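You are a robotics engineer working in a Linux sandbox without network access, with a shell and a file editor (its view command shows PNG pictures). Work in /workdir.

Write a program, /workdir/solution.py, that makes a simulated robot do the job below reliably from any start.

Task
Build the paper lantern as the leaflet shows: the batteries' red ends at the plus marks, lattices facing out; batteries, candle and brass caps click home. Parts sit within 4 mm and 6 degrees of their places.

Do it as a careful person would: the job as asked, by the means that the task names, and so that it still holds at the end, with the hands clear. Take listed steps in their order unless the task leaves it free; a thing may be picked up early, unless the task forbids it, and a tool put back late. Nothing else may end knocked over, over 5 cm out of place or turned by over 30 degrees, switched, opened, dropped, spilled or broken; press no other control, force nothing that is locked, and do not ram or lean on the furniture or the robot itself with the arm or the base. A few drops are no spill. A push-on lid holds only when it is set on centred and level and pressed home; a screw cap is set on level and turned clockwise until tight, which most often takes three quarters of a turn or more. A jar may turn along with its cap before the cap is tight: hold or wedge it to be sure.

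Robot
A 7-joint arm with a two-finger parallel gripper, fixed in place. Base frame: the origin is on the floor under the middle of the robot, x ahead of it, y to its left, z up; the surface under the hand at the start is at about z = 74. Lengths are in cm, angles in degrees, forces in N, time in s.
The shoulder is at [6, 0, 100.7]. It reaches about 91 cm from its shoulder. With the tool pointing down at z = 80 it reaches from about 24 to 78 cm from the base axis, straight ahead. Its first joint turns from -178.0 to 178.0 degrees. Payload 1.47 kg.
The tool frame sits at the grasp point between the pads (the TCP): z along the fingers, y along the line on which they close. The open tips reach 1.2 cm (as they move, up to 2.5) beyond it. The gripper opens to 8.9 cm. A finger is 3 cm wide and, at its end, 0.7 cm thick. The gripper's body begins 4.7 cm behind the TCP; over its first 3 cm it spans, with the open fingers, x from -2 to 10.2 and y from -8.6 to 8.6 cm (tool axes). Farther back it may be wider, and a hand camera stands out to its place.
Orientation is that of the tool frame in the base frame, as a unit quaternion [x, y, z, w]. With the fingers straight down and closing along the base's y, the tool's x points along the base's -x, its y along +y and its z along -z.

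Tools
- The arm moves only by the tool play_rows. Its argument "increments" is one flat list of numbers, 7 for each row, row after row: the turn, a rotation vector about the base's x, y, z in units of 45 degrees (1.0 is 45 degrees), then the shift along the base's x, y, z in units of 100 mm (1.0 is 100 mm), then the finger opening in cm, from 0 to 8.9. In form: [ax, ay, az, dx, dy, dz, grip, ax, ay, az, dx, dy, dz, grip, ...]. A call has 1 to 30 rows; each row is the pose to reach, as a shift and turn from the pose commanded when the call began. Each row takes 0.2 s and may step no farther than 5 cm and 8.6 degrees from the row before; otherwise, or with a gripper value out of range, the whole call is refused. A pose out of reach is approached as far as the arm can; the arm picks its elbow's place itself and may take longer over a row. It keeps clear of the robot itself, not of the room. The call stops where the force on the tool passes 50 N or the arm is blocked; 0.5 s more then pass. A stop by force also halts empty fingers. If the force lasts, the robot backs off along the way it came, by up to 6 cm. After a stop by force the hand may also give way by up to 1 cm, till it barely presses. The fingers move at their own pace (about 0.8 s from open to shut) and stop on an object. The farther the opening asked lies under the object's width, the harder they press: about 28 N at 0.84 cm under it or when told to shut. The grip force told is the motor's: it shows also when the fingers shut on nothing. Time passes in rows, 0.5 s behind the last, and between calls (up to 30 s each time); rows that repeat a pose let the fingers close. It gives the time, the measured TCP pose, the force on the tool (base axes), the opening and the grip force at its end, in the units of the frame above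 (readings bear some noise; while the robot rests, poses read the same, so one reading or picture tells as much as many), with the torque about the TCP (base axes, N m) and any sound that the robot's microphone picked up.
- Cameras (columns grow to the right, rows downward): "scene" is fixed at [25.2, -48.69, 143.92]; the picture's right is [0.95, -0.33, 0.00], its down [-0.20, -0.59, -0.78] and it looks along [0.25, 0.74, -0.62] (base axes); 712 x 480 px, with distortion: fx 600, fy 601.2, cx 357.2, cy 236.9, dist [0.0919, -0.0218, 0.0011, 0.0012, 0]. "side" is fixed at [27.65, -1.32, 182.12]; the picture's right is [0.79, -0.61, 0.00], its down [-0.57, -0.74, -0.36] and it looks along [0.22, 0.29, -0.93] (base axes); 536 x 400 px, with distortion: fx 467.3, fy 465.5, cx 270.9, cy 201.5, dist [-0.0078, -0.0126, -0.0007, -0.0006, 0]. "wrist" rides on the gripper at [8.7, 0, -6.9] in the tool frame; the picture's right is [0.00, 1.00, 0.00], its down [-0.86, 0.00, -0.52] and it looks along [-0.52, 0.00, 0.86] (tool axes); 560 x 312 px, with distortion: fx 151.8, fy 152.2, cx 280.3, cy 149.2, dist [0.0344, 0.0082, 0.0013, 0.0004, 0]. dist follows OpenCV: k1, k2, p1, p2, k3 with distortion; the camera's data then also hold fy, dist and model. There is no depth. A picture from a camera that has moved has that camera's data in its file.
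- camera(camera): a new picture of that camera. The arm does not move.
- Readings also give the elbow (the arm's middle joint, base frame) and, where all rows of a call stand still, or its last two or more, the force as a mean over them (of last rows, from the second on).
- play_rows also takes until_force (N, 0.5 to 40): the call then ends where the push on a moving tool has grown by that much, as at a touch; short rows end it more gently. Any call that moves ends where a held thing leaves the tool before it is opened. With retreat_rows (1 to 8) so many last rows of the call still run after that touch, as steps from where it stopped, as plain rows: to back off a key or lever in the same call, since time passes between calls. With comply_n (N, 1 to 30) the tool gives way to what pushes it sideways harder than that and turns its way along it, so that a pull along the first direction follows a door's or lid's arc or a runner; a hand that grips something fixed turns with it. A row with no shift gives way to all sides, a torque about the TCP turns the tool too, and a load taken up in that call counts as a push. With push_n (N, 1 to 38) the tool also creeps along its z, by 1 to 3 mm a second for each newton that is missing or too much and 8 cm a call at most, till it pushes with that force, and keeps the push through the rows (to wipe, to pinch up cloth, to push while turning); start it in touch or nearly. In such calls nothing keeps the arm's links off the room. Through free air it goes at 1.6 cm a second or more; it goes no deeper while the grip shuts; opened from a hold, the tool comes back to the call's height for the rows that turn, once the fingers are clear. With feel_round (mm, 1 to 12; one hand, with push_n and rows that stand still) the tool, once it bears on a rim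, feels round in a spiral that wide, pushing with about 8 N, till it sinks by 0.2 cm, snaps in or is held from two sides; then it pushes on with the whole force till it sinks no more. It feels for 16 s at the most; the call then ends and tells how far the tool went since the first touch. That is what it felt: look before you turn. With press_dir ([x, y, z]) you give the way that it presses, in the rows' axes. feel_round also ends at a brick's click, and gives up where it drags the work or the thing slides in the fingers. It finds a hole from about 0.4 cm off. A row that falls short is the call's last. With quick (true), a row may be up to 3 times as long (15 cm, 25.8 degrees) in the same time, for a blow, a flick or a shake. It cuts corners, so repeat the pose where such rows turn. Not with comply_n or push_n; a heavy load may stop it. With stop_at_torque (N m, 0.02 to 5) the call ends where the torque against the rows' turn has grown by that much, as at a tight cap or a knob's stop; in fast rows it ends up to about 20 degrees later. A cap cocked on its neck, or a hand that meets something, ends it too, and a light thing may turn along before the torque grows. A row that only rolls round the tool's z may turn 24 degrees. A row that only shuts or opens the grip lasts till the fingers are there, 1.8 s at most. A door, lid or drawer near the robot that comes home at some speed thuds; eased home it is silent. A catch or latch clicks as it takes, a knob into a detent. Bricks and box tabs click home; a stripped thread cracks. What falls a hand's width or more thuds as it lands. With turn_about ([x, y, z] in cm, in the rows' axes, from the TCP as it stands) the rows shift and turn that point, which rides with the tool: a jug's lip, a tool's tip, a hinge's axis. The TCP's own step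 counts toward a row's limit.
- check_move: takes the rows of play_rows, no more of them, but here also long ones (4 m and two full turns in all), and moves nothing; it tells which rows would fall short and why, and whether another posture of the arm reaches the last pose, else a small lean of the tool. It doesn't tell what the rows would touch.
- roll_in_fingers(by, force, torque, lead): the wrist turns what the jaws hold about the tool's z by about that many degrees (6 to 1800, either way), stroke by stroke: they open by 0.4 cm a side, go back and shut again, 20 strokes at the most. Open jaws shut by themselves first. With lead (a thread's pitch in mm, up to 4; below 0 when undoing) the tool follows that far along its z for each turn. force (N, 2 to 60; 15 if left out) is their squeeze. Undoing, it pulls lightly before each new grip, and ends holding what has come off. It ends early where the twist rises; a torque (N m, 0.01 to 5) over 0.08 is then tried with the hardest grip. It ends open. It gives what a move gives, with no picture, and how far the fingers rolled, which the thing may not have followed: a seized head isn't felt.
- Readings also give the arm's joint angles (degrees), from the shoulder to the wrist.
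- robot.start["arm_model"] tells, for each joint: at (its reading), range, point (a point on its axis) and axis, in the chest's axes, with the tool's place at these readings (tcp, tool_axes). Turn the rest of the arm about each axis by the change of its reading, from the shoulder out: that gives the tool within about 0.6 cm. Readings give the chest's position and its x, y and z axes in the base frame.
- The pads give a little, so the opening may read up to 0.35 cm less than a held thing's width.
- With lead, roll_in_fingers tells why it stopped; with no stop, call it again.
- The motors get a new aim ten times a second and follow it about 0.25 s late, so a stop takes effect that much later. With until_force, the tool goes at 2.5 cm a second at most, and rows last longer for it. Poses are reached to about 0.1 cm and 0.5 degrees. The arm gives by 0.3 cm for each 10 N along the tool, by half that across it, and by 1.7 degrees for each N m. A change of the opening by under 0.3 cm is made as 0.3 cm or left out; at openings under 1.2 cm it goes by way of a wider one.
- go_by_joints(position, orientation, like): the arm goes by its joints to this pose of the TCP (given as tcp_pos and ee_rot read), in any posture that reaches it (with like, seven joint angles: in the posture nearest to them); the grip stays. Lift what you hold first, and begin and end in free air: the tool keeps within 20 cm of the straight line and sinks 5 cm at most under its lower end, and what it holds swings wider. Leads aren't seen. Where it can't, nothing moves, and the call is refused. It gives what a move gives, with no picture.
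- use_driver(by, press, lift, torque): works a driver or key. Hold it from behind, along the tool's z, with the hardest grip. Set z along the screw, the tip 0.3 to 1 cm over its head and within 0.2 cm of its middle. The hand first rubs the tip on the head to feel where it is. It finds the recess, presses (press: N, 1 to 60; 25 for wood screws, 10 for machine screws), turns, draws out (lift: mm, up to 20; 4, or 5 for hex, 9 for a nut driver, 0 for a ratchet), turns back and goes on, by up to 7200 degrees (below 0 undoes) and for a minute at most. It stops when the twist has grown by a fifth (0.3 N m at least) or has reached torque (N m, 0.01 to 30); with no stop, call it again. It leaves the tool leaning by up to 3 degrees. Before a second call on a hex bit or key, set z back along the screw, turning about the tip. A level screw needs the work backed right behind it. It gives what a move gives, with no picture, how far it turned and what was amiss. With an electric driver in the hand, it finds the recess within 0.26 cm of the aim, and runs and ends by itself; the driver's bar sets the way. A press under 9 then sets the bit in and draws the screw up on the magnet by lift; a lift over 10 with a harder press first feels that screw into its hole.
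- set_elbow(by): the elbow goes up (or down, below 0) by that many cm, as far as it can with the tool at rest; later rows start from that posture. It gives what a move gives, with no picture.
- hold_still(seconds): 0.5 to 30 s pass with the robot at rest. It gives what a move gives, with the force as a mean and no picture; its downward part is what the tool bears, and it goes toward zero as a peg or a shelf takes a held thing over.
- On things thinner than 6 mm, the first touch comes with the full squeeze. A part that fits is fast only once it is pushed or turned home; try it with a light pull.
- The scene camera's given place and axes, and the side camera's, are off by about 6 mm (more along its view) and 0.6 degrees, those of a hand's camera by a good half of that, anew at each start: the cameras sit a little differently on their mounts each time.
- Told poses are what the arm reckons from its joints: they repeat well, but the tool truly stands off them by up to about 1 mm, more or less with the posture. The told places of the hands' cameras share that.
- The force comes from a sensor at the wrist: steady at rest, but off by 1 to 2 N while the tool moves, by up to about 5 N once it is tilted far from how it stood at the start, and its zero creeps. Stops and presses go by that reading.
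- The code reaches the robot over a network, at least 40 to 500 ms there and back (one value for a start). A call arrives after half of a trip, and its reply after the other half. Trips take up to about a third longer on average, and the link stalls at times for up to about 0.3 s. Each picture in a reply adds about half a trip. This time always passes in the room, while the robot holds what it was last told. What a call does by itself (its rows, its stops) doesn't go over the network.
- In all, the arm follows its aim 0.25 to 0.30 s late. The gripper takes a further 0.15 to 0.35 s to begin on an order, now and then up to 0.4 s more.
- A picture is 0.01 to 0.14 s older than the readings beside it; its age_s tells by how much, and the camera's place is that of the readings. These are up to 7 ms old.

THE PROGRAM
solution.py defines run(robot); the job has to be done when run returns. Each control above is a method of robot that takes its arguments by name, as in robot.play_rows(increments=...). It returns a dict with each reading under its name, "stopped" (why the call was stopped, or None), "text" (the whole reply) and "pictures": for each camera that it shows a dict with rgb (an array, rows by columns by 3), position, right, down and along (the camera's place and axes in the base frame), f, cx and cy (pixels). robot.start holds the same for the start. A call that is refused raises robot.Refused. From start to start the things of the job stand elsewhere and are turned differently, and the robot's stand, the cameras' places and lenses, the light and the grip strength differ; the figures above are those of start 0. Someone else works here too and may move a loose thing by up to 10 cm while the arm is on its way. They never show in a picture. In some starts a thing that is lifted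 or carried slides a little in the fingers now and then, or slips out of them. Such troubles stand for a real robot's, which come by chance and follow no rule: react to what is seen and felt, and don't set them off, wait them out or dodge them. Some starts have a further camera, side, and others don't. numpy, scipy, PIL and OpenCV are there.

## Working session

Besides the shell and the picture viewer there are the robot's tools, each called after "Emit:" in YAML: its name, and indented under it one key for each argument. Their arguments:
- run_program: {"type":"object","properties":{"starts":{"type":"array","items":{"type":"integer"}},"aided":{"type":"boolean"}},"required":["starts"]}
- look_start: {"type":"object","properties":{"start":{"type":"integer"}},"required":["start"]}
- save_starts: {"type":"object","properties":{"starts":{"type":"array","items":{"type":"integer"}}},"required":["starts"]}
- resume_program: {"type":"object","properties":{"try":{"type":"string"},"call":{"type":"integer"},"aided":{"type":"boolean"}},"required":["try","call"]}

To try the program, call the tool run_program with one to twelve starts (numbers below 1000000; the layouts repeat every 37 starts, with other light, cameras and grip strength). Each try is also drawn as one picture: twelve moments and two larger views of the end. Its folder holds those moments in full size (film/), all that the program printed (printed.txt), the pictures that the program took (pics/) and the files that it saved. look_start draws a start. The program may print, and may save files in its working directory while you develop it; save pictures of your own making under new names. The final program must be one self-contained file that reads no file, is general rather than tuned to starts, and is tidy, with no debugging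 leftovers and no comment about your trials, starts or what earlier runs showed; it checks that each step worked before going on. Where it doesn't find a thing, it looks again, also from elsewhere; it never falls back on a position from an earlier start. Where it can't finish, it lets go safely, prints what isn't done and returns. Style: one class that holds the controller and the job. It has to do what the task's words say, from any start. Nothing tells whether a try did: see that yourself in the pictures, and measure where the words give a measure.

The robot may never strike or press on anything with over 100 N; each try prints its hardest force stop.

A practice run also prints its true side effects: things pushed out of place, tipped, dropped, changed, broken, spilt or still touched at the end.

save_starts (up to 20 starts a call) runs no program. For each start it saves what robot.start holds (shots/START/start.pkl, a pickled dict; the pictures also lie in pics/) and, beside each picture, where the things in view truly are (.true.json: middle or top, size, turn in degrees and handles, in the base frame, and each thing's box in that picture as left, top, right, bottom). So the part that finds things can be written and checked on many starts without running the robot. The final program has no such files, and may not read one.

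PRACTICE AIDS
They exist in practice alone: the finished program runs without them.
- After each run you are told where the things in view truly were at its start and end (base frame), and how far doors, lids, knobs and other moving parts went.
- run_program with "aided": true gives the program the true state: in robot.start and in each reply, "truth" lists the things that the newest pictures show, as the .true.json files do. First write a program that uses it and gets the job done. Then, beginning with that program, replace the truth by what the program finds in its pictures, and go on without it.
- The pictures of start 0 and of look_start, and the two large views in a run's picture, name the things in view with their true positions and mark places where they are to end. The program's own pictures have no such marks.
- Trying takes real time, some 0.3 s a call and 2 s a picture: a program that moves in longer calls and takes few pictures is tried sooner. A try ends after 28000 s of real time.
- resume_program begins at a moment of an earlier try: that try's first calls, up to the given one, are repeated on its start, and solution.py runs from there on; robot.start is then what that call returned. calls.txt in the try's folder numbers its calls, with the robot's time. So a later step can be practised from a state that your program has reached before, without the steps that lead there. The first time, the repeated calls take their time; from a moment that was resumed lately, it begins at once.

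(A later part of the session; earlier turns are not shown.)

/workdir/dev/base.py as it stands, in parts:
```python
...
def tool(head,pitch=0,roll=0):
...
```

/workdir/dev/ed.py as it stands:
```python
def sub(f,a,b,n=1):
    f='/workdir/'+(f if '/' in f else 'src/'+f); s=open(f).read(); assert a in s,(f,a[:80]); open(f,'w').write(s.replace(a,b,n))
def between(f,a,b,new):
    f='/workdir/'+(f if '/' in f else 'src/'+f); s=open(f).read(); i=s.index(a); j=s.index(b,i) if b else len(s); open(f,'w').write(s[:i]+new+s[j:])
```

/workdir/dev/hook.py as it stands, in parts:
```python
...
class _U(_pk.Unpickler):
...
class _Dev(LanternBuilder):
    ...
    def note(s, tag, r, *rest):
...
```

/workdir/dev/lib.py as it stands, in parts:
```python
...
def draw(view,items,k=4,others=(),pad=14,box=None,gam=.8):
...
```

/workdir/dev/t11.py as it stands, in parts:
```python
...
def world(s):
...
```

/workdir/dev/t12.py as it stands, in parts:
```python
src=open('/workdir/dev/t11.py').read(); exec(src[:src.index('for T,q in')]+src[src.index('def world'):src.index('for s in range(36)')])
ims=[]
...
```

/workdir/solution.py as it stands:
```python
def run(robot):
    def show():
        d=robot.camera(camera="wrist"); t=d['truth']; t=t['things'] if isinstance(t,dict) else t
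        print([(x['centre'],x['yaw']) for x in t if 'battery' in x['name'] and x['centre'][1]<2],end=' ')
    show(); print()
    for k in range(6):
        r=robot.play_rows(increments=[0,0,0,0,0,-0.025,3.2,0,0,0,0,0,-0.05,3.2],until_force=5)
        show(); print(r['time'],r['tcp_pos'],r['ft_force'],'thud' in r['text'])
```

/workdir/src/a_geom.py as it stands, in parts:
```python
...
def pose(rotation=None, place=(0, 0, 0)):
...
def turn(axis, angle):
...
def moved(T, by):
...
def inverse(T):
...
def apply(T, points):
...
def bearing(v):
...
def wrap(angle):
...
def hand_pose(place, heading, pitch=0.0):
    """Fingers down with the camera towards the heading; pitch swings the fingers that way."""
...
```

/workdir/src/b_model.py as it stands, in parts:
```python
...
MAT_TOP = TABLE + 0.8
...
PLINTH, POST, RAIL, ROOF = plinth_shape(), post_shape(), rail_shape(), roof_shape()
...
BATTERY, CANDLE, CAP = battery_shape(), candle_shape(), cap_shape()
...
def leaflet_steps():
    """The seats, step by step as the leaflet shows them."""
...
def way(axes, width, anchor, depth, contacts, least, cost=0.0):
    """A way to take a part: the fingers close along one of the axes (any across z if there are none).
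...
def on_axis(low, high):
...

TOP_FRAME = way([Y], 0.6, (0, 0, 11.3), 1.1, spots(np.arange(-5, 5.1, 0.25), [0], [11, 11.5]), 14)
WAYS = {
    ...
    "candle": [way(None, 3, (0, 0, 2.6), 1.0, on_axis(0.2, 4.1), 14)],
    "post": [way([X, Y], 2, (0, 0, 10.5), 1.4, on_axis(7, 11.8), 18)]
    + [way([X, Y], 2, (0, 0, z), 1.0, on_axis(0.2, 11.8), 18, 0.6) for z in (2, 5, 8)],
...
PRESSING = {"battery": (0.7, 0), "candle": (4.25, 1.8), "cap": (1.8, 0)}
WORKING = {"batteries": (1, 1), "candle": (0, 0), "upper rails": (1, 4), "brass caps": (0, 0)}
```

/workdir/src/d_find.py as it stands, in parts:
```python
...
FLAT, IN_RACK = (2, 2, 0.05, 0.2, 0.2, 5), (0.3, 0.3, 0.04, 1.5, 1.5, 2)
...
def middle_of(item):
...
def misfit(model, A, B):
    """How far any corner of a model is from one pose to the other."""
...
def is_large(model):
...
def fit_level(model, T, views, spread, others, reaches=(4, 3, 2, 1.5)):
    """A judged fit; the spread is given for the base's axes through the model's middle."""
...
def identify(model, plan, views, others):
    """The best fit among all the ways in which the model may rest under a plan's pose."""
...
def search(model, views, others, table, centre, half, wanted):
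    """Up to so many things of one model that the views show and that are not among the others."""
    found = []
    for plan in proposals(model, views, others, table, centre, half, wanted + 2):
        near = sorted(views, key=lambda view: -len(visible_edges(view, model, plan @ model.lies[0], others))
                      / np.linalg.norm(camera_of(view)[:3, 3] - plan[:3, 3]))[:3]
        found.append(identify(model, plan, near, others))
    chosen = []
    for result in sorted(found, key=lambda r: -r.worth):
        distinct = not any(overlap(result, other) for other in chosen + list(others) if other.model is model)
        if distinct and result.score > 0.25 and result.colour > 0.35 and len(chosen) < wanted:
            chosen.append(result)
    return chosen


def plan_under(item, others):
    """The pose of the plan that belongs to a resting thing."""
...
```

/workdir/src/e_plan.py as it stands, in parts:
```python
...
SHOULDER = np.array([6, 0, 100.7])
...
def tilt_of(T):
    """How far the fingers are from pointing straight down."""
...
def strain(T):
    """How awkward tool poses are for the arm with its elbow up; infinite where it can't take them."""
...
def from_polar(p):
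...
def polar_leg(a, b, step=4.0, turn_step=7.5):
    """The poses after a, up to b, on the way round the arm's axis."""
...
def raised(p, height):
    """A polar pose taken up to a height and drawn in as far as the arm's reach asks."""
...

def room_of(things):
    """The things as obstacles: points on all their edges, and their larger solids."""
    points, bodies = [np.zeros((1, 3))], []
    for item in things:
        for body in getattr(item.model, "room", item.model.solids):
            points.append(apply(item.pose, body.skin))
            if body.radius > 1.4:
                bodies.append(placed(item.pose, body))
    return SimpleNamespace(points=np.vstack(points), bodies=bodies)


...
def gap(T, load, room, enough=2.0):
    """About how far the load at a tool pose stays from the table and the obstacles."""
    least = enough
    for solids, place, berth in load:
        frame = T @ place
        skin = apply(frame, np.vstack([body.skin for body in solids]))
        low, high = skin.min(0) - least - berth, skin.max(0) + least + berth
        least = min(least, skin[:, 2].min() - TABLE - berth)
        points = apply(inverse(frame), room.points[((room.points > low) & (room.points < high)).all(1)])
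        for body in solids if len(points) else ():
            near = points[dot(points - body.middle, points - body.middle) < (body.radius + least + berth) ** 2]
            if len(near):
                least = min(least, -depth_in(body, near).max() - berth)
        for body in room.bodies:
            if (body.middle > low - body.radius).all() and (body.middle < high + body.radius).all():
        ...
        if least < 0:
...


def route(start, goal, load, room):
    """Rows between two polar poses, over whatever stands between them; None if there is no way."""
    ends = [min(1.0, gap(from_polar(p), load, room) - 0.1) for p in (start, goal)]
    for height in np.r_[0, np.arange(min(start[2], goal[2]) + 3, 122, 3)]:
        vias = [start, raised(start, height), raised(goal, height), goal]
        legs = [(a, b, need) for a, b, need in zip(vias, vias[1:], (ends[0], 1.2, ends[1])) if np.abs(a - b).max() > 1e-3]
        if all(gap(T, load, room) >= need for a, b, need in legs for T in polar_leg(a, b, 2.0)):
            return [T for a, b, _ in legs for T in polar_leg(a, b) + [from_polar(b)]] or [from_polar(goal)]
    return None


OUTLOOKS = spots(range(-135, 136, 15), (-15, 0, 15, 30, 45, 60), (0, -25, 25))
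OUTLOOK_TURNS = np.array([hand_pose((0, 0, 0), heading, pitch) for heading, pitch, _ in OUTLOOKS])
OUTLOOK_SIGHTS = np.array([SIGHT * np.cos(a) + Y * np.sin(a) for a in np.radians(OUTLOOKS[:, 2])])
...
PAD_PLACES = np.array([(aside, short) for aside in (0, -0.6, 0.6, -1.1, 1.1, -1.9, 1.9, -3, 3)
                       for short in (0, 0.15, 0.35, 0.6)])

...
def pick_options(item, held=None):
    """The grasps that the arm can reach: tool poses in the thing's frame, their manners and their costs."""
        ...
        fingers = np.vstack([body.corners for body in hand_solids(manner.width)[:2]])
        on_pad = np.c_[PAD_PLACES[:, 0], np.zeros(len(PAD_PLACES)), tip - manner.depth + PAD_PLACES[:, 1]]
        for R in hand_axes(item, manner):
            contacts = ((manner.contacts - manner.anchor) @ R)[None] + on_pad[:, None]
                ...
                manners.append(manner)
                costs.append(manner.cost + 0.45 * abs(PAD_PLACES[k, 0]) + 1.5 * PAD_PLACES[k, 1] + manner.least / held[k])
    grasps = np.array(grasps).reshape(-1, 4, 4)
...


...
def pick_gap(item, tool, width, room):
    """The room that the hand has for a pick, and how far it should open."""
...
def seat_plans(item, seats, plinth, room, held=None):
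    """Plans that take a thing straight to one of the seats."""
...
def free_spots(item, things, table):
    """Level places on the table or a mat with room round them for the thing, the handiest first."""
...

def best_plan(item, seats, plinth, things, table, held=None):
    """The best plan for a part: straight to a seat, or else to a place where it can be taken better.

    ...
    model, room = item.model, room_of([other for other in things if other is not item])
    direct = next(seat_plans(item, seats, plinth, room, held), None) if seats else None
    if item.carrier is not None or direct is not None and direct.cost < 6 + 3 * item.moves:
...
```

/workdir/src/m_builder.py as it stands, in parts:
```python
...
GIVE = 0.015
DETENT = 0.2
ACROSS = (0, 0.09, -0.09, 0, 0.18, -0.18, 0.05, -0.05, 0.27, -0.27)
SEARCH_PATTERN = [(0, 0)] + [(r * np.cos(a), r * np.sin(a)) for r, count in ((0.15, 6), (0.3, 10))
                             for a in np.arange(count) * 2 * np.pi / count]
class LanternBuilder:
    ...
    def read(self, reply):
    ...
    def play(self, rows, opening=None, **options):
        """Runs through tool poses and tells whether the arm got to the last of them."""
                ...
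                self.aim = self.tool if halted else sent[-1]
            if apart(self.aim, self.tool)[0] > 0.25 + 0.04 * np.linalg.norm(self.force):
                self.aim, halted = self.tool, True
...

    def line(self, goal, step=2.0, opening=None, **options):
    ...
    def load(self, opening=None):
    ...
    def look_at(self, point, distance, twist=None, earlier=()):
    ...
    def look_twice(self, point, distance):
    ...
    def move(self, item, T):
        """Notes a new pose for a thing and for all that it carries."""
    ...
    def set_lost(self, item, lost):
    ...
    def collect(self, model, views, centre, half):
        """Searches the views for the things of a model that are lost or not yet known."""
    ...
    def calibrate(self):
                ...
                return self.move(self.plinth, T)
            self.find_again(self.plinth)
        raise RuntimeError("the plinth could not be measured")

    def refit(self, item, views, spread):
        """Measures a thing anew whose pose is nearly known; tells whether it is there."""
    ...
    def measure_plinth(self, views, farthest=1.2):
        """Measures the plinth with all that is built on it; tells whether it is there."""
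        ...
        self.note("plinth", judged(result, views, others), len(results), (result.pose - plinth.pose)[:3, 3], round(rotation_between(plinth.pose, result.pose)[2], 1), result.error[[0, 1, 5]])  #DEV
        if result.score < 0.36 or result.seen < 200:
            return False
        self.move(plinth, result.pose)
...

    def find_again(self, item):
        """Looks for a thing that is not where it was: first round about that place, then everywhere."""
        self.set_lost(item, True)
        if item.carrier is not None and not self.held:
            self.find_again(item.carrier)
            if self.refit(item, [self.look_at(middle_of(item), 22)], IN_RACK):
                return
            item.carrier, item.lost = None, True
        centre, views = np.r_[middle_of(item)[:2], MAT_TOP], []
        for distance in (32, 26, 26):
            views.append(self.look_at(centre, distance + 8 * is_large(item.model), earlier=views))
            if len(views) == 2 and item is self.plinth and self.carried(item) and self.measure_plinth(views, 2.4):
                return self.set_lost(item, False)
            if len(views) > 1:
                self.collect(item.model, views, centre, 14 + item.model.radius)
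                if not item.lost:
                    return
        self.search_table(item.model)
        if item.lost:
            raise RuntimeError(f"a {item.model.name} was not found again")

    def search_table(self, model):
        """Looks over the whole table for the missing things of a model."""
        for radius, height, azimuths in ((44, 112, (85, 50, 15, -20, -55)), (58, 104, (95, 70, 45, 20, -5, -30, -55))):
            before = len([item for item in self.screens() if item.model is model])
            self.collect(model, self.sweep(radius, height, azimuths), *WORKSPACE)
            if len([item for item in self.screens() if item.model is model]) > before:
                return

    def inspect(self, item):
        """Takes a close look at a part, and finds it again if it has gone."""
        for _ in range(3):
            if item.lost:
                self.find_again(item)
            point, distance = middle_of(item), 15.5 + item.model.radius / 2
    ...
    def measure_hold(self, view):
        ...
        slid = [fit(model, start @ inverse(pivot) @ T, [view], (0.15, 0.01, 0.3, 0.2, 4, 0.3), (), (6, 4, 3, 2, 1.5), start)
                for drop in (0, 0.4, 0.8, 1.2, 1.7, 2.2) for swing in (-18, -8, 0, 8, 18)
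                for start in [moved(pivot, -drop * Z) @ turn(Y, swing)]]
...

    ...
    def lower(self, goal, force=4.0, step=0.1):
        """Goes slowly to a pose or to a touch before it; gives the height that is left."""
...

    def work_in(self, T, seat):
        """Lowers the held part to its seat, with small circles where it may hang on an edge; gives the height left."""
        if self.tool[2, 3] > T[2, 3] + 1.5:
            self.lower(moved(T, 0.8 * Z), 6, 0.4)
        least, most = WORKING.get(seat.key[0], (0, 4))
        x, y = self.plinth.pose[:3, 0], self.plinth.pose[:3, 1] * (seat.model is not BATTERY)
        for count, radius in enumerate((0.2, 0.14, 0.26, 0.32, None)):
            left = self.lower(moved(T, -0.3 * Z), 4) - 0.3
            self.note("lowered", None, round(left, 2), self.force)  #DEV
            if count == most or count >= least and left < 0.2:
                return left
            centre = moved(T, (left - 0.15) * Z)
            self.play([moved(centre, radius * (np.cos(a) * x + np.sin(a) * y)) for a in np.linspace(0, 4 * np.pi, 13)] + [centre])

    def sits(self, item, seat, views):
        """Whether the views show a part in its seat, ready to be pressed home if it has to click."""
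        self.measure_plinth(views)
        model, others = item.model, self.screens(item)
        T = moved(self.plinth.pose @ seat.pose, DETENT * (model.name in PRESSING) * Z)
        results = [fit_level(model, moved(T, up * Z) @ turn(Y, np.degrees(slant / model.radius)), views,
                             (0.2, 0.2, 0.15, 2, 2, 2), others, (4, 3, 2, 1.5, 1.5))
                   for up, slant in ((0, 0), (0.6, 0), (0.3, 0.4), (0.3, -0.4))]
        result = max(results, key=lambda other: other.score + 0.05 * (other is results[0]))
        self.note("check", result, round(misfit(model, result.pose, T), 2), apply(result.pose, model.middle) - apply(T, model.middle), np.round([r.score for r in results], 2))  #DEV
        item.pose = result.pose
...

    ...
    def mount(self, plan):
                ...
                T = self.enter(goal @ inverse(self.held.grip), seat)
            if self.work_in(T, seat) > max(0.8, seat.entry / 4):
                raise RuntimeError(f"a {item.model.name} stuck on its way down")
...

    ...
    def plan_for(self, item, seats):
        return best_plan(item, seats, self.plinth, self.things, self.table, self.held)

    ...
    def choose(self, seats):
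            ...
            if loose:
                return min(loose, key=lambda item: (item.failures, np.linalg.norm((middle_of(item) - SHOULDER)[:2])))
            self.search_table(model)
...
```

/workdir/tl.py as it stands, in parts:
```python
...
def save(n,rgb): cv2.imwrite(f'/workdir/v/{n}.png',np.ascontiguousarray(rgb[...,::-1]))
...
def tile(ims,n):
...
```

```bash
cd /workdir && python - <<'E'
import sys; sys.path.insert(0,'dev')
from ed import *
f='src/m_builder.py'
sub(f,'0.25 + 0.04 * np.linalg.norm(self.force)','0.3 + 0.08 * np.linalg.norm(self.force)')
sub(f,'DETENT = 0.2\n','DETENT = 0.2\nSNUG = (0.22, 0.22, 0)\n')
between(f,'    def work_in(','    def sits(','''    def work_in(self, T, seat):
        """Lowers the held part to its seat, with small circles where it may hang on an edge; gives the height left.

        Every rail is drawn to the same side of its pins, so that their notches line up.
        """
        if seat.model is RAIL:
            T = moved(T, self.plinth.pose[:3, :3] @ SNUG)
            self.line(moved(T, 1.35 * Z), 0.2)
        if self.tool[2, 3] > T[2, 3] + 1.5:
            self.lower(moved(T, 0.8 * Z), 6, 0.4)
        least, most = WORKING.get(seat.key[0], (0, 4))
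        x, y = self.plinth.pose[:3, 0], self.plinth.pose[:3, 1] * (seat.model is not BATTERY)
        for count, radius in enumerate((0.2, 0.3, 0.45, 0.6, None)):
            left = self.lower(moved(T, -0.3 * Z), 4) - 0.3
            self.note("lowered", None, round(left, 2), self.force)  #DEV
            if seat.model is RAIL and left > 0.2 and count in (0, 2, 4):
                left = self.lower(moved(T, -0.9 * Z), 12, 0.15) - 0.9
                self.note("lowered", None, f"H{left:.2f}", self.force)  #DEV
            if count == most or count >= least and left < 0.2:
                return left
            centre = moved(T, (left - 0.15) * Z)
            self.play([moved(centre, radius * (np.cos(a) * x + np.sin(a) * y)) for a in np.linspace(0, 4 * np.pi, 13)] + [centre])

''')
sub(f,'''        results = [fit_level(model, moved(T, up * Z) @ turn(Y, np.degrees(slant / model.radius)), views,
                             (0.2, 0.2, 0.15, 2, 2, 2), others, (4, 3, 2, 1.5, 1.5))
                   for up, slant in ((0, 0), (0.6, 0), (0.3, 0.4), (0.3, -0.4))]''','''        results = [fit_level(model, moved(T, up * Z) @ turn(Y, np.degrees(slant / model.radius)) @ turn(X, roll), views,
                             (0.2, 0.2, 0.15, 2, 2, 2), others, (4, 3, 2, 1.5, 1.5))
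                   for up, slant, roll in ((0, 0, 0), (0.6, 0, 0), (0.3, 0.4, 0), (0.3, -0.4, 0), (0.4, 0, 9), (0.4, 0, -9))]''')
sub(f,'if self.work_in(T, seat) > max(0.8, seat.entry / 4):','if self.work_in(T, seat) > (0.25 if item.model is RAIL and seat.tries < 4 else max(0.8, seat.entry / 4)):')
sub(f,'for drop in (0, 0.4, 0.8, 1.2, 1.7, 2.2) for swing','for drop in np.arange(0, held.manner.depth + 2, 0.42) for swing')
sub(f,'''        if result.score < 0.36 or result.seen < 200:
            return False''','''        stayed = misfit(PLINTH, result.pose, plinth.pose) < 0.3
        if result.score < (0.25 if stayed else 0.36) or result.seen < 200:
            return False''')
between(f,'    def find_again(','    def search_table(','''    def find_again(self, item):
        """Looks for a thing that is not where it was: first round about that place, then everywhere."""
        self.set_lost(item, True)
        if item.carrier is not None and not self.held:
            self.find_again(item.carrier)
            if self.refit(item, [self.look_at(middle_of(item), 22)], IN_RACK):
                return
            item.carrier, item.lost = None, True
        centre, views = np.r_[middle_of(item)[:2], MAT_TOP], []
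        for distance in (32, 26, 26):
            views.append(self.look_at(centre, distance + 8 * is_large(item.model), earlier=views))
            if len(views) > 1:
                self.collect(item.model, views, centre, 14 + item.model.radius)
                if not item.lost:
                    return
        self.search_table(item.model)
        if item.lost:
            raise RuntimeError(f"a {item.model.name} was not found again")

    def find_plinth(self):
        """Finds the plinth anew; only a pose that also fits all that is built on it counts."""
        plinth, before = self.plinth, self.plinth.pose
        if self.measure_plinth(self.look_twice(before[:3, 3], 34), 2.4):
            return
        try:
            self.find_again(plinth)
            if not self.measure_plinth(self.look_twice(plinth.pose[:3, 3], 30)):
                raise RuntimeError("the plinth was not found again")
        except RuntimeError:
            self.move(plinth, before)
            self.set_lost(plinth, False)
            raise

''')
sub(f,'''                self.find_again(self.plinth)
                raise RuntimeError("the plinth was not where it had been")''','''                self.find_plinth()
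                raise RuntimeError("the plinth was not where it had been")''')
f='src/b_model.py'
sub(f,'"upper rails": (1, 4), ','')
sub(f,'way([X, Y], 2, (0, 0, 10.5), 1.4, on_axis(7, 11.8), 18)]','way([X, Y], 2, (0, 0, 9.4), 1.4, on_axis(7, 11.8), 18)]')
sub(f,'TOP_FRAME = way([Y], 0.6, (0, 0, 11.3), 1.1,','TOP_FRAME = way([Y], 0.6, (0, 0, 11.3), 2.5,')
f='src/e_plan.py'
between(f,'def route(','OUTLOOKS =','''def route(start, goal, load, room):
    """Rows between two polar poses, over whatever stands between them; None if there is no way."""
    ends = np.array([gap(from_polar(p), load, room) - 0.1 for p in (start, goal)])
    for berth, at_ends in ((1.2, np.minimum(ends, 1.0)), (0.6, np.minimum(ends, 0.1))):
        for height in np.r_[0, np.arange(min(start[2], goal[2]) + 3, 122, 3)]:
            vias = [start, raised(start, height), raised(goal, height), goal]
            legs = [leg for leg in zip(vias, vias[1:], (at_ends[0], berth, at_ends[1])) if np.abs(leg[0] - leg[1]).max() > 1e-3]
            if all(gap(T, load, room) >= need for a, b, need in legs for T in polar_leg(a, b, 2.0)):
                return [T for a, b, _ in legs for T in polar_leg(a, b) + [from_polar(b)]] or [from_polar(goal)]
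    return None


''')
f='src/d_find.py'
sub(f,'if distinct and result.score > 0.25 and result.colour > 0.35 and len(chosen) < wanted:','''near = np.linalg.norm(result.pose[:2, 3] - SHOULDER[:2]) < 85 or is_large(model)
        if distinct and near and result.score > 0.25 and result.seen > 20 and result.colour > 0.35 and len(chosen) < wanted:''')
E
cat dev/t11.py; python build.py
```

```text
exec(open('/workdir/dev/lib.py').read())
import time
for T,q in ((hand_pose((15.51,45.12,107.28),180),'102'),(hand_pose((50,0,98),40),'40'),(hand_pose((50,0,80),0,20),'0')):
    print(strain(T),to_polar(T),np.abs(from_polar(to_polar(T))-T).max())
def world(s):
    tr=truth(s); tp=lambda k:[t for t in tr if k in t['name']]; things=[]
    t=tp('plinth')[0]; pl=thing(PLINTH,flat(*t['centre'][:2],76.8,t['yaw'])); things.append(pl)
    for k,m,off,n in (('post',POST_MAT,(-.25,-6.2),4),('panel',PANEL_MAT,(0,-4),4)):
        if len(tp(k))<n: return None,None
        c=np.mean([t['centre'] for t in tp(k)],0); mat=thing(m,flat(c[0],c[1],74.8,tp(k)[0]['yaw'])@shift(*off)); things.append(mat)
        things+=[thing(a,mat.pose@b,mat) for a,b in RACKED[m.name]]
    for t in tp('rail'): things.append(thing(RAIL,flat(*t['centre'],t['yaw'])@turn(X,180 if t['tilt']>90 else 0)))
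    for t in tp('batt'):
        tilt=np.degrees(np.arcsin(np.clip((t['foot_top_z'][1]-t['foot_top_z'][0]-1.4)/4.8,0,1))); F=flat(*t['centre'],t['yaw'])
        h=ground_height(apply(F,[[2.4,0,0],[-2.4,0,0]]),things); things.append(thing(BATTERY,F@turn(Y,90-tilt*np.sign(h[0]-h[1]))))
    for t in tp('roof'): things.append(thing(ROOF,flat(*t['centre'][:2],t['centre'][2]-2.3,t['yaw'])))
    return pl,things
for s in range(36):
    pl,things=world(s)
    if pl is None: continue
    out=[]; t0=time.time()
    for name,seats in leaflet_steps():
        for _ in seats:
            free=[x for x in seats if x.part is None]; m=seats[0].model
            c=[t for t in things if t.model is m and t.carrier is not pl and (m is not RAIL or t.pose[2,2]*free[0].pose[2,2]>0)]
            if not c: continue
            it=max(c,key=lambda t:np.linalg.norm(t.pose[:2,3]-SHOULDER[:2]))
            p=next(seat_plans(it,free,pl,room_of([t for t in things if t is not it])),None)
            r=np.linalg.norm(it.pose[:2,3]-SHOULDER[:2])
            if p is None or p.cost>6:
                room=room_of([t for t in things if t is not it]); table=cv2.convexHull(np.vstack([apply(t.pose@np.diag([1.6,1.15,1,1]),t.model.corners) for t in things if is_mat(t)])[:,:2].astype(np.float32))
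                q=next(spot_plans(it,m is BATTERY,free_spots(it,things,table),room),None)
                if q is None: out.append(f'NONE {name} r{r:.0f}')
                else:
                    out.append(f'stage {name[:4]} w{q.manner.width} o{q.opening:.1f} c{q.cost:.1f} t{tilt_of(it.pose@q.grasp):.0f}/{tilt_of(q.place):.0f}'); it.pose=q.goal
                    if next(seat_plans(it,free,pl,room),None) is None: out.append('THEN NONE')
                seat=free[0]
            else:
                seat=p.seat
                if p.cost>4.2: out.append(f'{name[:5]} c{p.cost:.1f} t{tilt_of(it.pose@p.grasp):.0f}/{tilt_of(p.place):.0f}')
            seat.part=it; it.pose=pl.pose@seat.pose; it.carrier=pl
    print(s,f'r{np.linalg.norm(pl.pose[:2,3]-SHOULDER[:2]):.0f} {time.time()-t0:.1f}s',*out,sep='; ')
1998 lines
```

```bash
cd /workdir && timeout 550 python dev/t11.py | cut -c1-200 | tail -n +4
```

```text
0; r44 0.9s
1; r44 1.7s; stage batt w1.4 o2.1 c1.6 t0/0
2; r35 0.8s
3; r55 1.6s; NONE batteries r67; posts c4.9 t30/30
4; r43 2.7s; stage batt w1.4 o3.2 c1.4 t8/0
5; r40 1.9s; stage batt w1.4 o3.2 c1.2 t0/0
6; r32 1.8s; stage batt w1.4 o3.2 c2.4 t15/0
7; r55 1.7s; stage batt w1.4 o2.1 c2.2 t17/0; cream c4.3 t23/23
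8; r37 1.0s
9; r38 2.2s; stage batt w1.4 o3.2 c2.4 t8/0; stage batt w5 o6.8 c2.3 t0/0
10; r41 1.9s; stage batt w1.4 o3.2 c0.8 t0/0
11; r44 1.0s; stage batt w5 o5.7 c2.8 t0/0
12; r52 1.0s; cream c5.4 t30/30
13; r56 1.1s; stage batt w5 o6.8 c2.8 t0/0
14; r42 0.8s
15; r50 0.7s
16; r48 0.9s
17; r42 1.3s; stage batt w1.4 o3.2 c1.9 t0/0
18; r36 0.7s
19; r48 2.7s; stage batt w5 o6.8 c2.3 t0/0; stage batt w1.4 o3.2 c1.2 t0/0
20; r41 1.6s; stage batt w1.4 o3.2 c0.4 t0/0; THEN NONE
21; r52 2.2s; stage batt w1.4 o3.2 c2.3 t8/0; stage batt w1.4 o2.1 c2.1 t0/0
22; r50 1.0s
23; r49 2.8s; stage batt w5 o6.8 c2.3 t0/0; stage batt w5 o6.8 c2.4 t0/0
24; r50 0.8s
25; r50 1.8s; stage batt w5 o6.8 c2.4 t0/0
26; r55 2.0s; NONE batteries r75; stage batt w1.4 o2.1 c0.8 t0/0
27; r39 2.5s; stage batt w1.4 o3.2 c2.4 t8/0; THEN NONE
28; r51 2.0s; stage batt w5 o5.7 c2.7 t0/0
29; r43 1.9s; stage batt w1.4 o2.1 c0.9 t0/0
30; r60 2.6s; stage batt w5 o6.8 c2.6 t0/0; NONE cream panels r77
31; r30 1.5s; stage batt w5 o6.8 c2.4 t0/0
32; r42 0.8s
33; r55 2.3s; NONE batteries r80; stage batt w1.4 o2.1 c1.6 t10/0
34; r47 1.0s
35; r35 1.2s; stage batt w5 o5.7 c3.1 t0/0
```

```bash
cd /workdir && cat dev/bench.py | head -30; cat > dev/t16.py <<'E'
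exec(open('/workdir/dev/lib.py').read())
import time
for s in (2,3,4,6,7,8,9,10,20,26,27,33):
    things,table,out=_U(open(f'/workdir/runs/016_start{s}/collect.pkl','rb')).load()
    for t in things: t.moves=0
    pl=next(t for t in things if t.model is PLINTH); steps=dict(leaflet_steps()); res=[]
    for t,vs in out:
        if t.model in (BATTERY,CANDLE,CAP) and len(vs)>1:
            oth=[o for o in things if o is not t]; t.pose=identify(t.model,plan_under(t,oth),vs[:2],oth).pose
    for m,name in ((BATTERY,'batteries'),(CANDLE,'candle')):
        for t in [t for t in things if t.model is m]:
            r=np.linalg.norm(t.pose[:2,3]-SHOULDER[:2]); txt=f'{name[:4]} r{r:.0f}'
            for k in range(3):
                t0=time.time(); p=best_plan(t,steps[name],pl,things,table)
                if p is None: txt+=f' NONE({time.time()-t0:.0f}s) at{t.pose[:3,3]} z{t.pose[:3,2]}'; break
                txt+=f' {"seat" if p.seat else "stage"}{p.cost:.1f}'
                if p.seat: t.pose=pl.pose@p.goal; t.carrier=pl; steps[name].remove(p.seat); break
                t.pose=p.goal; t.moves+=1
            res.append(txt)
    print(s,'; '.join(res))
E
timeout 550 python dev/t16.py
```

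```text
exec(open('/workdir/dev/lib.py').read())
import json,time
STARTS=[2,3,4,6,7,8,9,10,20,26,27,33]
def cases(starts=STARTS,kinds=None):
    for s in starts:
        run=f'/workdir/runs/016_start{s}'; _U.cache.clear()
        things,table,out=_U(open(run+'/collect.pkl','rb')).load()
        tr={int(l.split(' ',1)[0]):json.loads(l.split(' ',1)[1]) for l in open(run+'/truth.log')}
        for t,vs in out:
            if len(vs)<3 or kinds and t.model.name not in kinds: continue
            n=int(vs[-1].path.split('/')[-1][:3]); c=[x for x in tr.get(n,[]) if x[0]==_TRUE.get(t.model.name)]
            c=min(c,key=lambda x:np.linalg.norm(middle_of(t)-x[1]),default=None)
            yield SimpleNamespace(s=s,item=t,views=vs,others=[o for o in things if o is not t],true=c,table=table)
def err(model,T,c):
    if c is None: return None
    m=apply(T,model.middle); lw=T[:3,2 if model is BATTERY else 0]
    return np.r_[m-c[1],(bearing(lw)-c[2]+45)%90-45]
2 batt r63 seat1.4; batt r58 seat5.8; cand r61 stage4.7 seat0.6
3 batt r50 seat2.2; batt r67 stage2.5 seat3.0; cand r72 seat2.1
4 batt r65 seat2.7; batt r57 seat2.1; cand r64 stage6.6 seat0.6
6 batt r54 stage2.3 seat1.2; batt r45 seat2.4; cand r52 stage4.4 seat0.7
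7 batt r51 stage2.2 seat1.5; batt r62 seat1.9; cand r58 stage3.1 seat6.6
8 batt r44 seat2.6; batt r64 seat2.4; cand r57 stage4.7 seat0.6
9 batt r60 stage2.4 seat1.7; batt r74 stage2.3 seat1.9; cand r57 stage5.3 seat0.6
10 batt r55 seat1.7; batt r54 seat1.7; cand r60 stage4.5 seat0.6
20 batt r55 seat2.6; batt r68 seat4.2; cand r61 NONE(3s) at[ 48.41 -44.18  76.14] z[0.14 0.99 0.  ]
26 batt r66 stage0.9 seat1.2; batt r75 NONE(0s) at[ 58.6  -53.29  74.68] z[ 0.96 -0.3   0.  ]; cand r69 stage4.5 seat0.6
27 batt r51 stage2.7 seat1.7; batt r43 seat2.0; cand r56 stage6.9 seat0.6
33 batt r57 stage1.2 seat1.6; batt r80 stage4.5 seat1.7; cand r65 stage1.6 seat6.7
```

```bash
cd /workdir && cat > dev/t17.py <<'E'
exec(open('/workdir/dev/lib.py').read())
ims=[]
for s,m,at in ((20,CANDLE,(48,-44)),(26,BATTERY,(58,-53))):
    things,table,out=_U(open(f'/workdir/runs/016_start{s}/collect.pkl','rb')).load()
    t,vs=min([o for o in out if o[0].model is m],key=lambda o:np.linalg.norm(o[0].pose[:2,3]-at))
    oth=[o for o in things if o is not t]; t.pose=identify(t.model,plan_under(t,oth),vs[:2],oth).pose; t.moves=0
    for v in vs[:2]: ims.append(draw(v,[(m,t.pose)],1.35,oth,box=(0,0,560,280)))
    g,man,c=pick_options(t); room=room_of(oth)
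    gaps=np.array([pick_gap(t,t.pose@g[k],man[k].width,room)[0] for k in range(0,len(g),max(1,len(g)//600))])
    print(s,len(g),'best gaps',np.sort(gaps)[-5:],[ (o.model.name,middle_of(o)) for o in oth if np.linalg.norm(middle_of(o)-middle_of(t))<14])
save('t1',tile(ims,2))
E
python dev/t17.py
```

```text
20 1084 best gaps [0.05 0.05 0.05 0.05 0.05] [('mat of the posts', array([ 47.14, -33.96,  75.29])), ('post', array([ 53.17, -30.66,  81.8 ])), ('post', array([ 53.53, -37.15,  81.77])), ('post', array([ 53.88, -43.64,  81.74])), ('rail', array([ 47.88, -28.69,  75.12])), ('battery', array([ 48.07, -53.22,  74.64]))]
26 26 best gaps [-0.04  0.08  0.08  0.09  0.09] [('post', array([ 66.43, -47.72,  81.85])), ('candle', array([ 56.3 , -45.97,  76.1 ])), ('battery', array([ 47.91, -51.35,  75.05]))]
```

View /workdir/v/t1.png

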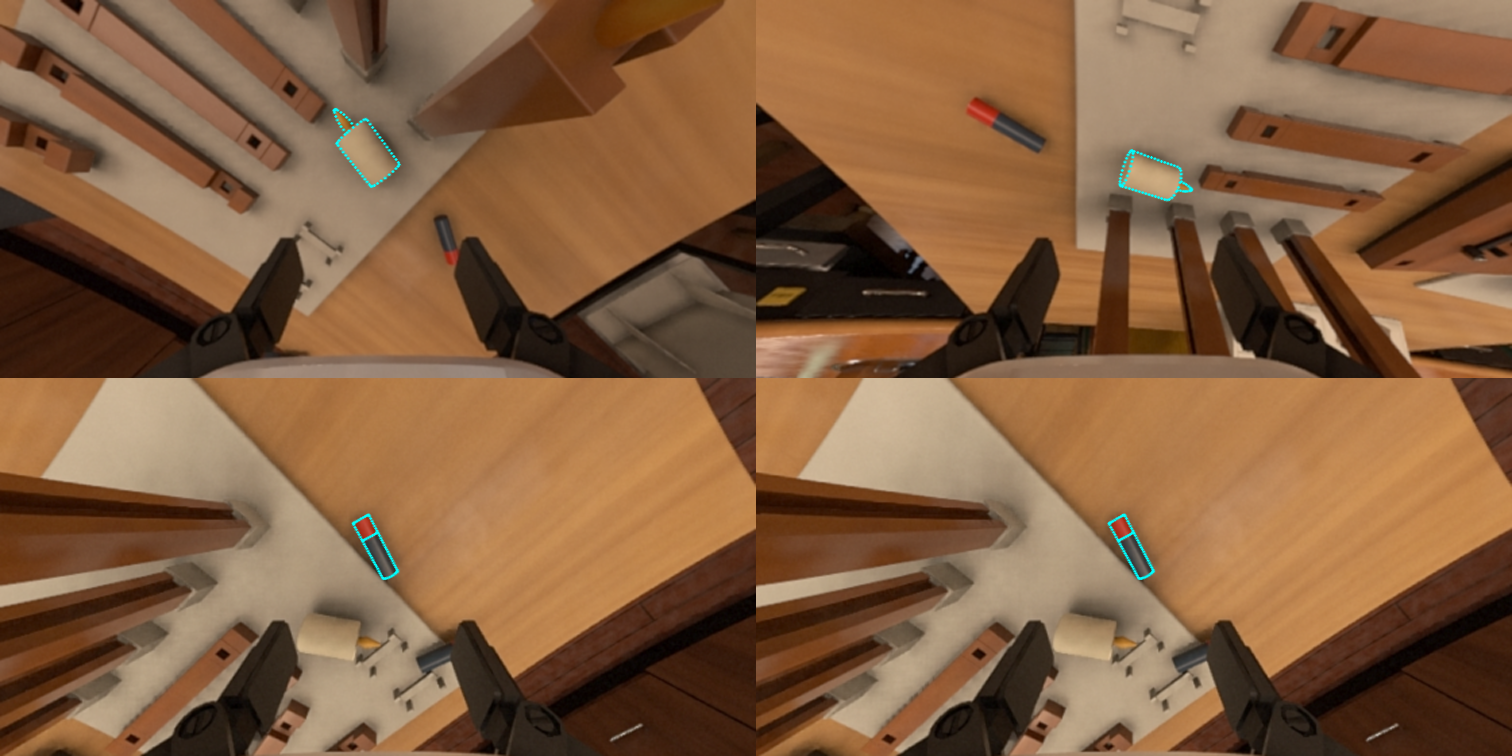

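```bash
cd /workdir && cat > dev/t18.py <<'E'
src=open('/workdir/dev/t11.py').read(); exec(src[:src.index('for T,q')]); exec(src[src.index('def world'):src.index('for s in range')])
for s in (30,7,12,3,33,26,13):
    pl,things=world(s)
    for t in things:
        if 'panel' in t.model.name and t.carrier:
            top=apply(t.pose,(0,0,11.3)); r=np.linalg.norm((top-SHOULDER)[:2])
            if r<68: continue
            g,m,c=pick_options(t); tl=tilt_of(t.pose@g) if len(g) else [0]
            print(s,t.model.name,top,f'r{r:.1f} off-radial {wrap(bearing(t.pose[:3,1])-bearing(top-SHOULDER)):.0f}',len(g),'min tilt',np.min(tl).round(),'plinth',pl.pose[:2,3],bearing(pl.pose[:3,0]).round())
for z in (77,80,85,88,95):
    print(z,[max([r for r in np.arange(50,95,.25) if np.isfinite(strain(hand_pose((6+r,0,z),0,p)))]) for p in (0,5,10,20,30)])
E
python dev/t18.py
```

```text
30 cream panel [17.41 70.18 86.1 ] r71.1 off-radial -35 416 min tilt 0.0 plinth [43.4 46.8] 166.0
30 cream panel [22.28 75.22 86.1 ] r77.0 off-radial -32 172 min tilt 30.0 plinth [43.4 46.8] 166.0
30 red panel [32.64 65.22 86.1 ] r70.4 off-radial -22 438 min tilt 0.0 plinth [43.4 46.8] 166.0
7 cream panel [ 9.42 68.25 86.1 ] r68.3 off-radial -35 516 min tilt 0.0 plinth [42.8 41.5] -43.0
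7 cream panel [13.73 73.77 86.1 ] r74.2 off-radial -32 280 min tilt 15.0 plinth [42.8 41.5] -43.0
12 cream panel [ 8.97 70.06 86.1 ] r70.1 off-radial -35 448 min tilt 0.0 plinth [41.6 38.1] -157.0
12 cream panel [13.18 75.65 86.1 ] r76.0 off-radial -32 200 min tilt 23.0 plinth [41.6 38.1] -157.0
12 red panel [24.68 66.99 86.1 ] r69.5 off-radial -21 488 min tilt 0.0 plinth [41.6 38.1] -157.0
33 cream panel [17.38 72.14 86.1 ] r73.0 off-radial -36 344 min tilt 8.0 plinth [39.5 44. ] -69.0
26 cream panel [68.43 28.71 86.1 ] r68.7 off-radial -16 562 min tilt 0.0 plinth [60.3 -9. ] -13.0
13 cream panel [14.61 67.88 86.1 ] r68.4 off-radial -41 502 min tilt 0.0 plinth [43.2 41.2] -58.0
13 cream panel [19.81 72.57 86.1 ] r73.9 off-radial -37 320 min tilt 8.0 plinth [43.2 41.2] -58.0
77 [np.float64(71.5), np.float64(73.5), np.float64(75.75), np.float64(79.5), np.float64(82.5)]
80 [np.float64(71.25), np.float64(73.5), np.float64(75.5), np.float64(79.5), np.float64(82.75)]
85 [np.float64(70.75), np.float64(73.0), np.float64(75.25), np.float64(79.25), np.float64(82.75)]
88 [np.float64(70.25), np.float64(72.5), np.float64(74.75), np.float64(79.0), np.float64(82.5)]
95 [np.float64(68.5), np.float64(71.0), np.float64(73.25), np.float64(77.75), np.float64(81.75)]
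```

```bash
cd /workdir && python - <<'E'
import sys; sys.path.insert(0,'dev')
from ed import *
f='src/e_plan.py'
sub(f,'for short in (0, 0.15, 0.35, 0.6)])','for short in (0, 0.15, 0.35, 0.6, 0.8, 1.4)])')
sub(f,'''        on_pad = np.c_[PAD_PLACES[:, 0], np.zeros(len(PAD_PLACES)), tip - manner.depth + PAD_PLACES[:, 1]]
''','''        aside, short = PAD_PLACES[PAD_PLACES[:, 1] < manner.depth + 0.25].T
        on_pad = np.c_[aside, 0 * aside, tip - manner.depth + short]
''')
sub(f,'0.45 * abs(PAD_PLACES[k, 0]) + 1.5 * PAD_PLACES[k, 1] +','0.45 * abs(aside[k]) + 1.5 * short[k] +')
sub(f,'''def room_of(things):
    """The things as obstacles: points on all their edges, and their larger solids."""''','''def room_of(things, slack=0.0):
    """The things as obstacles: points on all their edges, and their larger solids. The hand may cut slack off its berth."""''')
sub(f,'return SimpleNamespace(points=np.vstack(points), bodies=bodies)','return SimpleNamespace(points=np.vstack(points), bodies=bodies, slack=slack)')
sub(f,'''        frame = T @ place
''','''        frame, berth = T @ place, berth - room.slack
''')
between(f,'def best_plan(','    direct = next(','''def best_plan(item, seats, plinth, things, table, held=None, slack=0.0):
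    """The best plan for a part: straight to a seat, or else to a place where it can be taken better.

    Without seats, any free place will do.
    """
    model, room = item.model, room_of([other for other in things if other is not item], slack)
''')
f='src/m_builder.py'
sub(f,'''        return best_plan(item, seats, self.plinth, self.things, self.table, self.held)''','''        plans = (best_plan(item, seats, self.plinth, self.things, self.table, self.held, slack) for slack in (0, 0.15))
        return next(filter(None, plans), None)''')
sub(f,'return min(loose, key=lambda item: (item.failures, np.linalg.norm((middle_of(item) - SHOULDER)[:2])))','''order = -1 if model in (CREAM_PANEL, RED_PANEL) else 1
                return min(loose, key=lambda item: (item.failures, order * np.linalg.norm((middle_of(item) - SHOULDER)[:2])))''')
E
cat > dev/t18.py <<'E'
src=open('/workdir/dev/t11.py').read(); exec(src[:src.index('for T,q')]); exec(src[src.index('def world'):src.index('for s in range')])
for s in (30,12,7):
    pl,things=world(s); steps=dict(leaflet_steps())
    for t,seat in zip([t for t in things if t.model is POST],steps['posts']): t.pose=pl.pose@seat.pose
    it=max([t for t in things if t.model is CREAM_PANEL],key=lambda t:np.linalg.norm(t.pose[:2,3]-SHOULDER[:2]))
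    for slack in (0,.15):
      for seat in steps['cream panels']:
        room=room_of([t for t in things if t is not it],slack)
        p=next(seat_plans(it,[seat],pl,room),None)
        print(s,slack,p and (round(p.cost,1),vec(p.grasp),round(p.gap,2),tilt_of(p.place).round()))
E
python dev/t18.py; sed -i 's/p=best_plan(t,steps\[name\],pl,things,table)/p=best_plan(t,steps[name],pl,things,table) or best_plan(t,steps[name],pl,things,table,None,.15)/; s/for s in (2,3,4,6,7,8,9,10,20,26,27,33)/for s in map(int,sys.argv[1:])/' dev/t16.py; python dev/t16.py 20 26
```

```text
30 0 (np.float64(6.1), array([   0.5 ,    0.  ,   10.97,   -0.  , -150.  ,   -0.  ]), np.float64(0.14), np.float64(30.0))
30 0 (np.float64(6.7), array([   0.5 ,    0.  ,   10.97,   -0.  , -150.  ,   -0.  ]), np.float64(0.14), np.float64(30.0))
30 0.15 (np.float64(5.8), array([   0.5 ,    0.  ,   10.97,   -0.  , -150.  ,   -0.  ]), np.float64(0.29), np.float64(30.0))
30 0.15 (np.float64(6.4), array([   0.5 ,    0.  ,   10.97,   -0.  , -150.  ,   -0.  ]), np.float64(0.29), np.float64(30.0))
12 0 (np.float64(5.4), array([  -0.02,    0.  ,   11.27,   -0.  , -150.  ,   -0.  ]), 0.6, np.float64(30.0))
12 0 (np.float64(6.9), array([ -0.67,   0.  ,  12.34, 173.87,   0.  , -46.59]), 0.6, np.float64(30.0))
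12 0.15 (np.float64(5.4), array([  -0.02,    0.  ,   11.27,   -0.  , -150.  ,   -0.  ]), 0.6, np.float64(30.0))
12 0.15 (np.float64(6.7), array([ -0.79,   0.  ,  12.12, 173.87,   0.  , -46.59]), 0.6, np.float64(30.0))
7 0 (np.float64(4.3), array([ -0.01,   0.  ,  11.27, 176.54,   0.  , -35.12]), 0.6, np.float64(23.0))
7 0 (np.float64(4.4), array([  -0.01,    0.  ,   11.27,   -0.  , -157.5 ,   -0.  ]), 0.6, np.float64(23.0))
7 0.15 (np.float64(4.3), array([ -0.01,   0.  ,  11.27, 176.54,   0.  , -35.12]), 0.6, np.float64(23.0))
7 0.15 (np.float64(4.4), array([  -0.01,    0.  ,   11.27,   -0.  , -157.5 ,   -0.  ]), 0.6, np.float64(23.0))
20 batt r55 seat2.6; batt r68 seat4.2; cand r61 stage3.4 seat5.6
26 batt r66 stage0.9 seat1.2; batt r75 NONE(0s) at[ 58.6  -53.29  74.68] z[ 0.96 -0.3   0.  ]; cand r69 stage4.5 seat0.6
```

```bash
cd /workdir && cat > dev/t17.py <<'E'
exec(open('/workdir/dev/lib.py').read())
for s,m,at in ((26,BATTERY,(58,-53)),):
    things,table,out=_U(open(f'/workdir/runs/016_start{s}/collect.pkl','rb')).load()
    t,vs=min([o for o in out if o[0].model is m],key=lambda o:np.linalg.norm(o[0].pose[:2,3]-at))
    oth=[o for o in things if o is not t]; t.pose=identify(t.model,plan_under(t,oth),vs[:2],oth).pose; t.moves=0
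    g,man,c=pick_options(t); room=room_of(oth,.15)
    gaps=np.array([pick_gap(t,t.pose@g[k],man[k].width,room)[0] for k in range(len(g))])
    for k in np.argsort(-gaps)[:8]: print(round(gaps[k],2),man[k].width,c[k].round(1),'in tool',inverse(g[k])[:3,3],inverse(g[k])[:3,2],'tilt',tilt_of(t.pose@g[k]).round(),(t.pose@g[k])[2,:2])
    print(len(free_spots(t,things,table)))
E
python dev/t17.py
```

```text
0.1 1.4 3.6 in tool [ 0.6  -0.    2.25] [-0.97  0.    0.26] tilt 15.0 [-0.26 -0.  ]
0.1 1.4 2.4 in tool [-0.6  -0.    2.25] [0.97 0.   0.26] tilt 15.0 [ 0.26 -0.  ]
-0.06 1.4 2.4 in tool [-0.   -0.    2.45] [0.97 0.   0.26] tilt 15.0 [ 0.26 -0.  ]
-0.06 1.4 3.6 in tool [-0.    0.    2.45] [-0.97  0.    0.26] tilt 15.0 [-0.26 -0.  ]
-0.1 1.4 3.6 in tool [1.1 0.  2.1] [-0.92  0.    0.38] tilt 23.0 [-0.38 -0.  ]
-0.1 1.4 2.4 in tool [-1.1 -0.   2.1] [0.92 0.   0.38] tilt 23.0 [ 0.38 -0.  ]
-0.11 1.4 2.5 in tool [-1.1  0.   2.1] [0.97 0.   0.26] tilt 15.0 [ 0.26 -0.  ]
-0.11 1.4 3.7 in tool [ 1.1 -0.   2.1] [-0.97  0.    0.26] tilt 15.0 [-0.26 -0.  ]
10
```

```bash
cd /workdir && python build.py
```

```text
2001 lines
```

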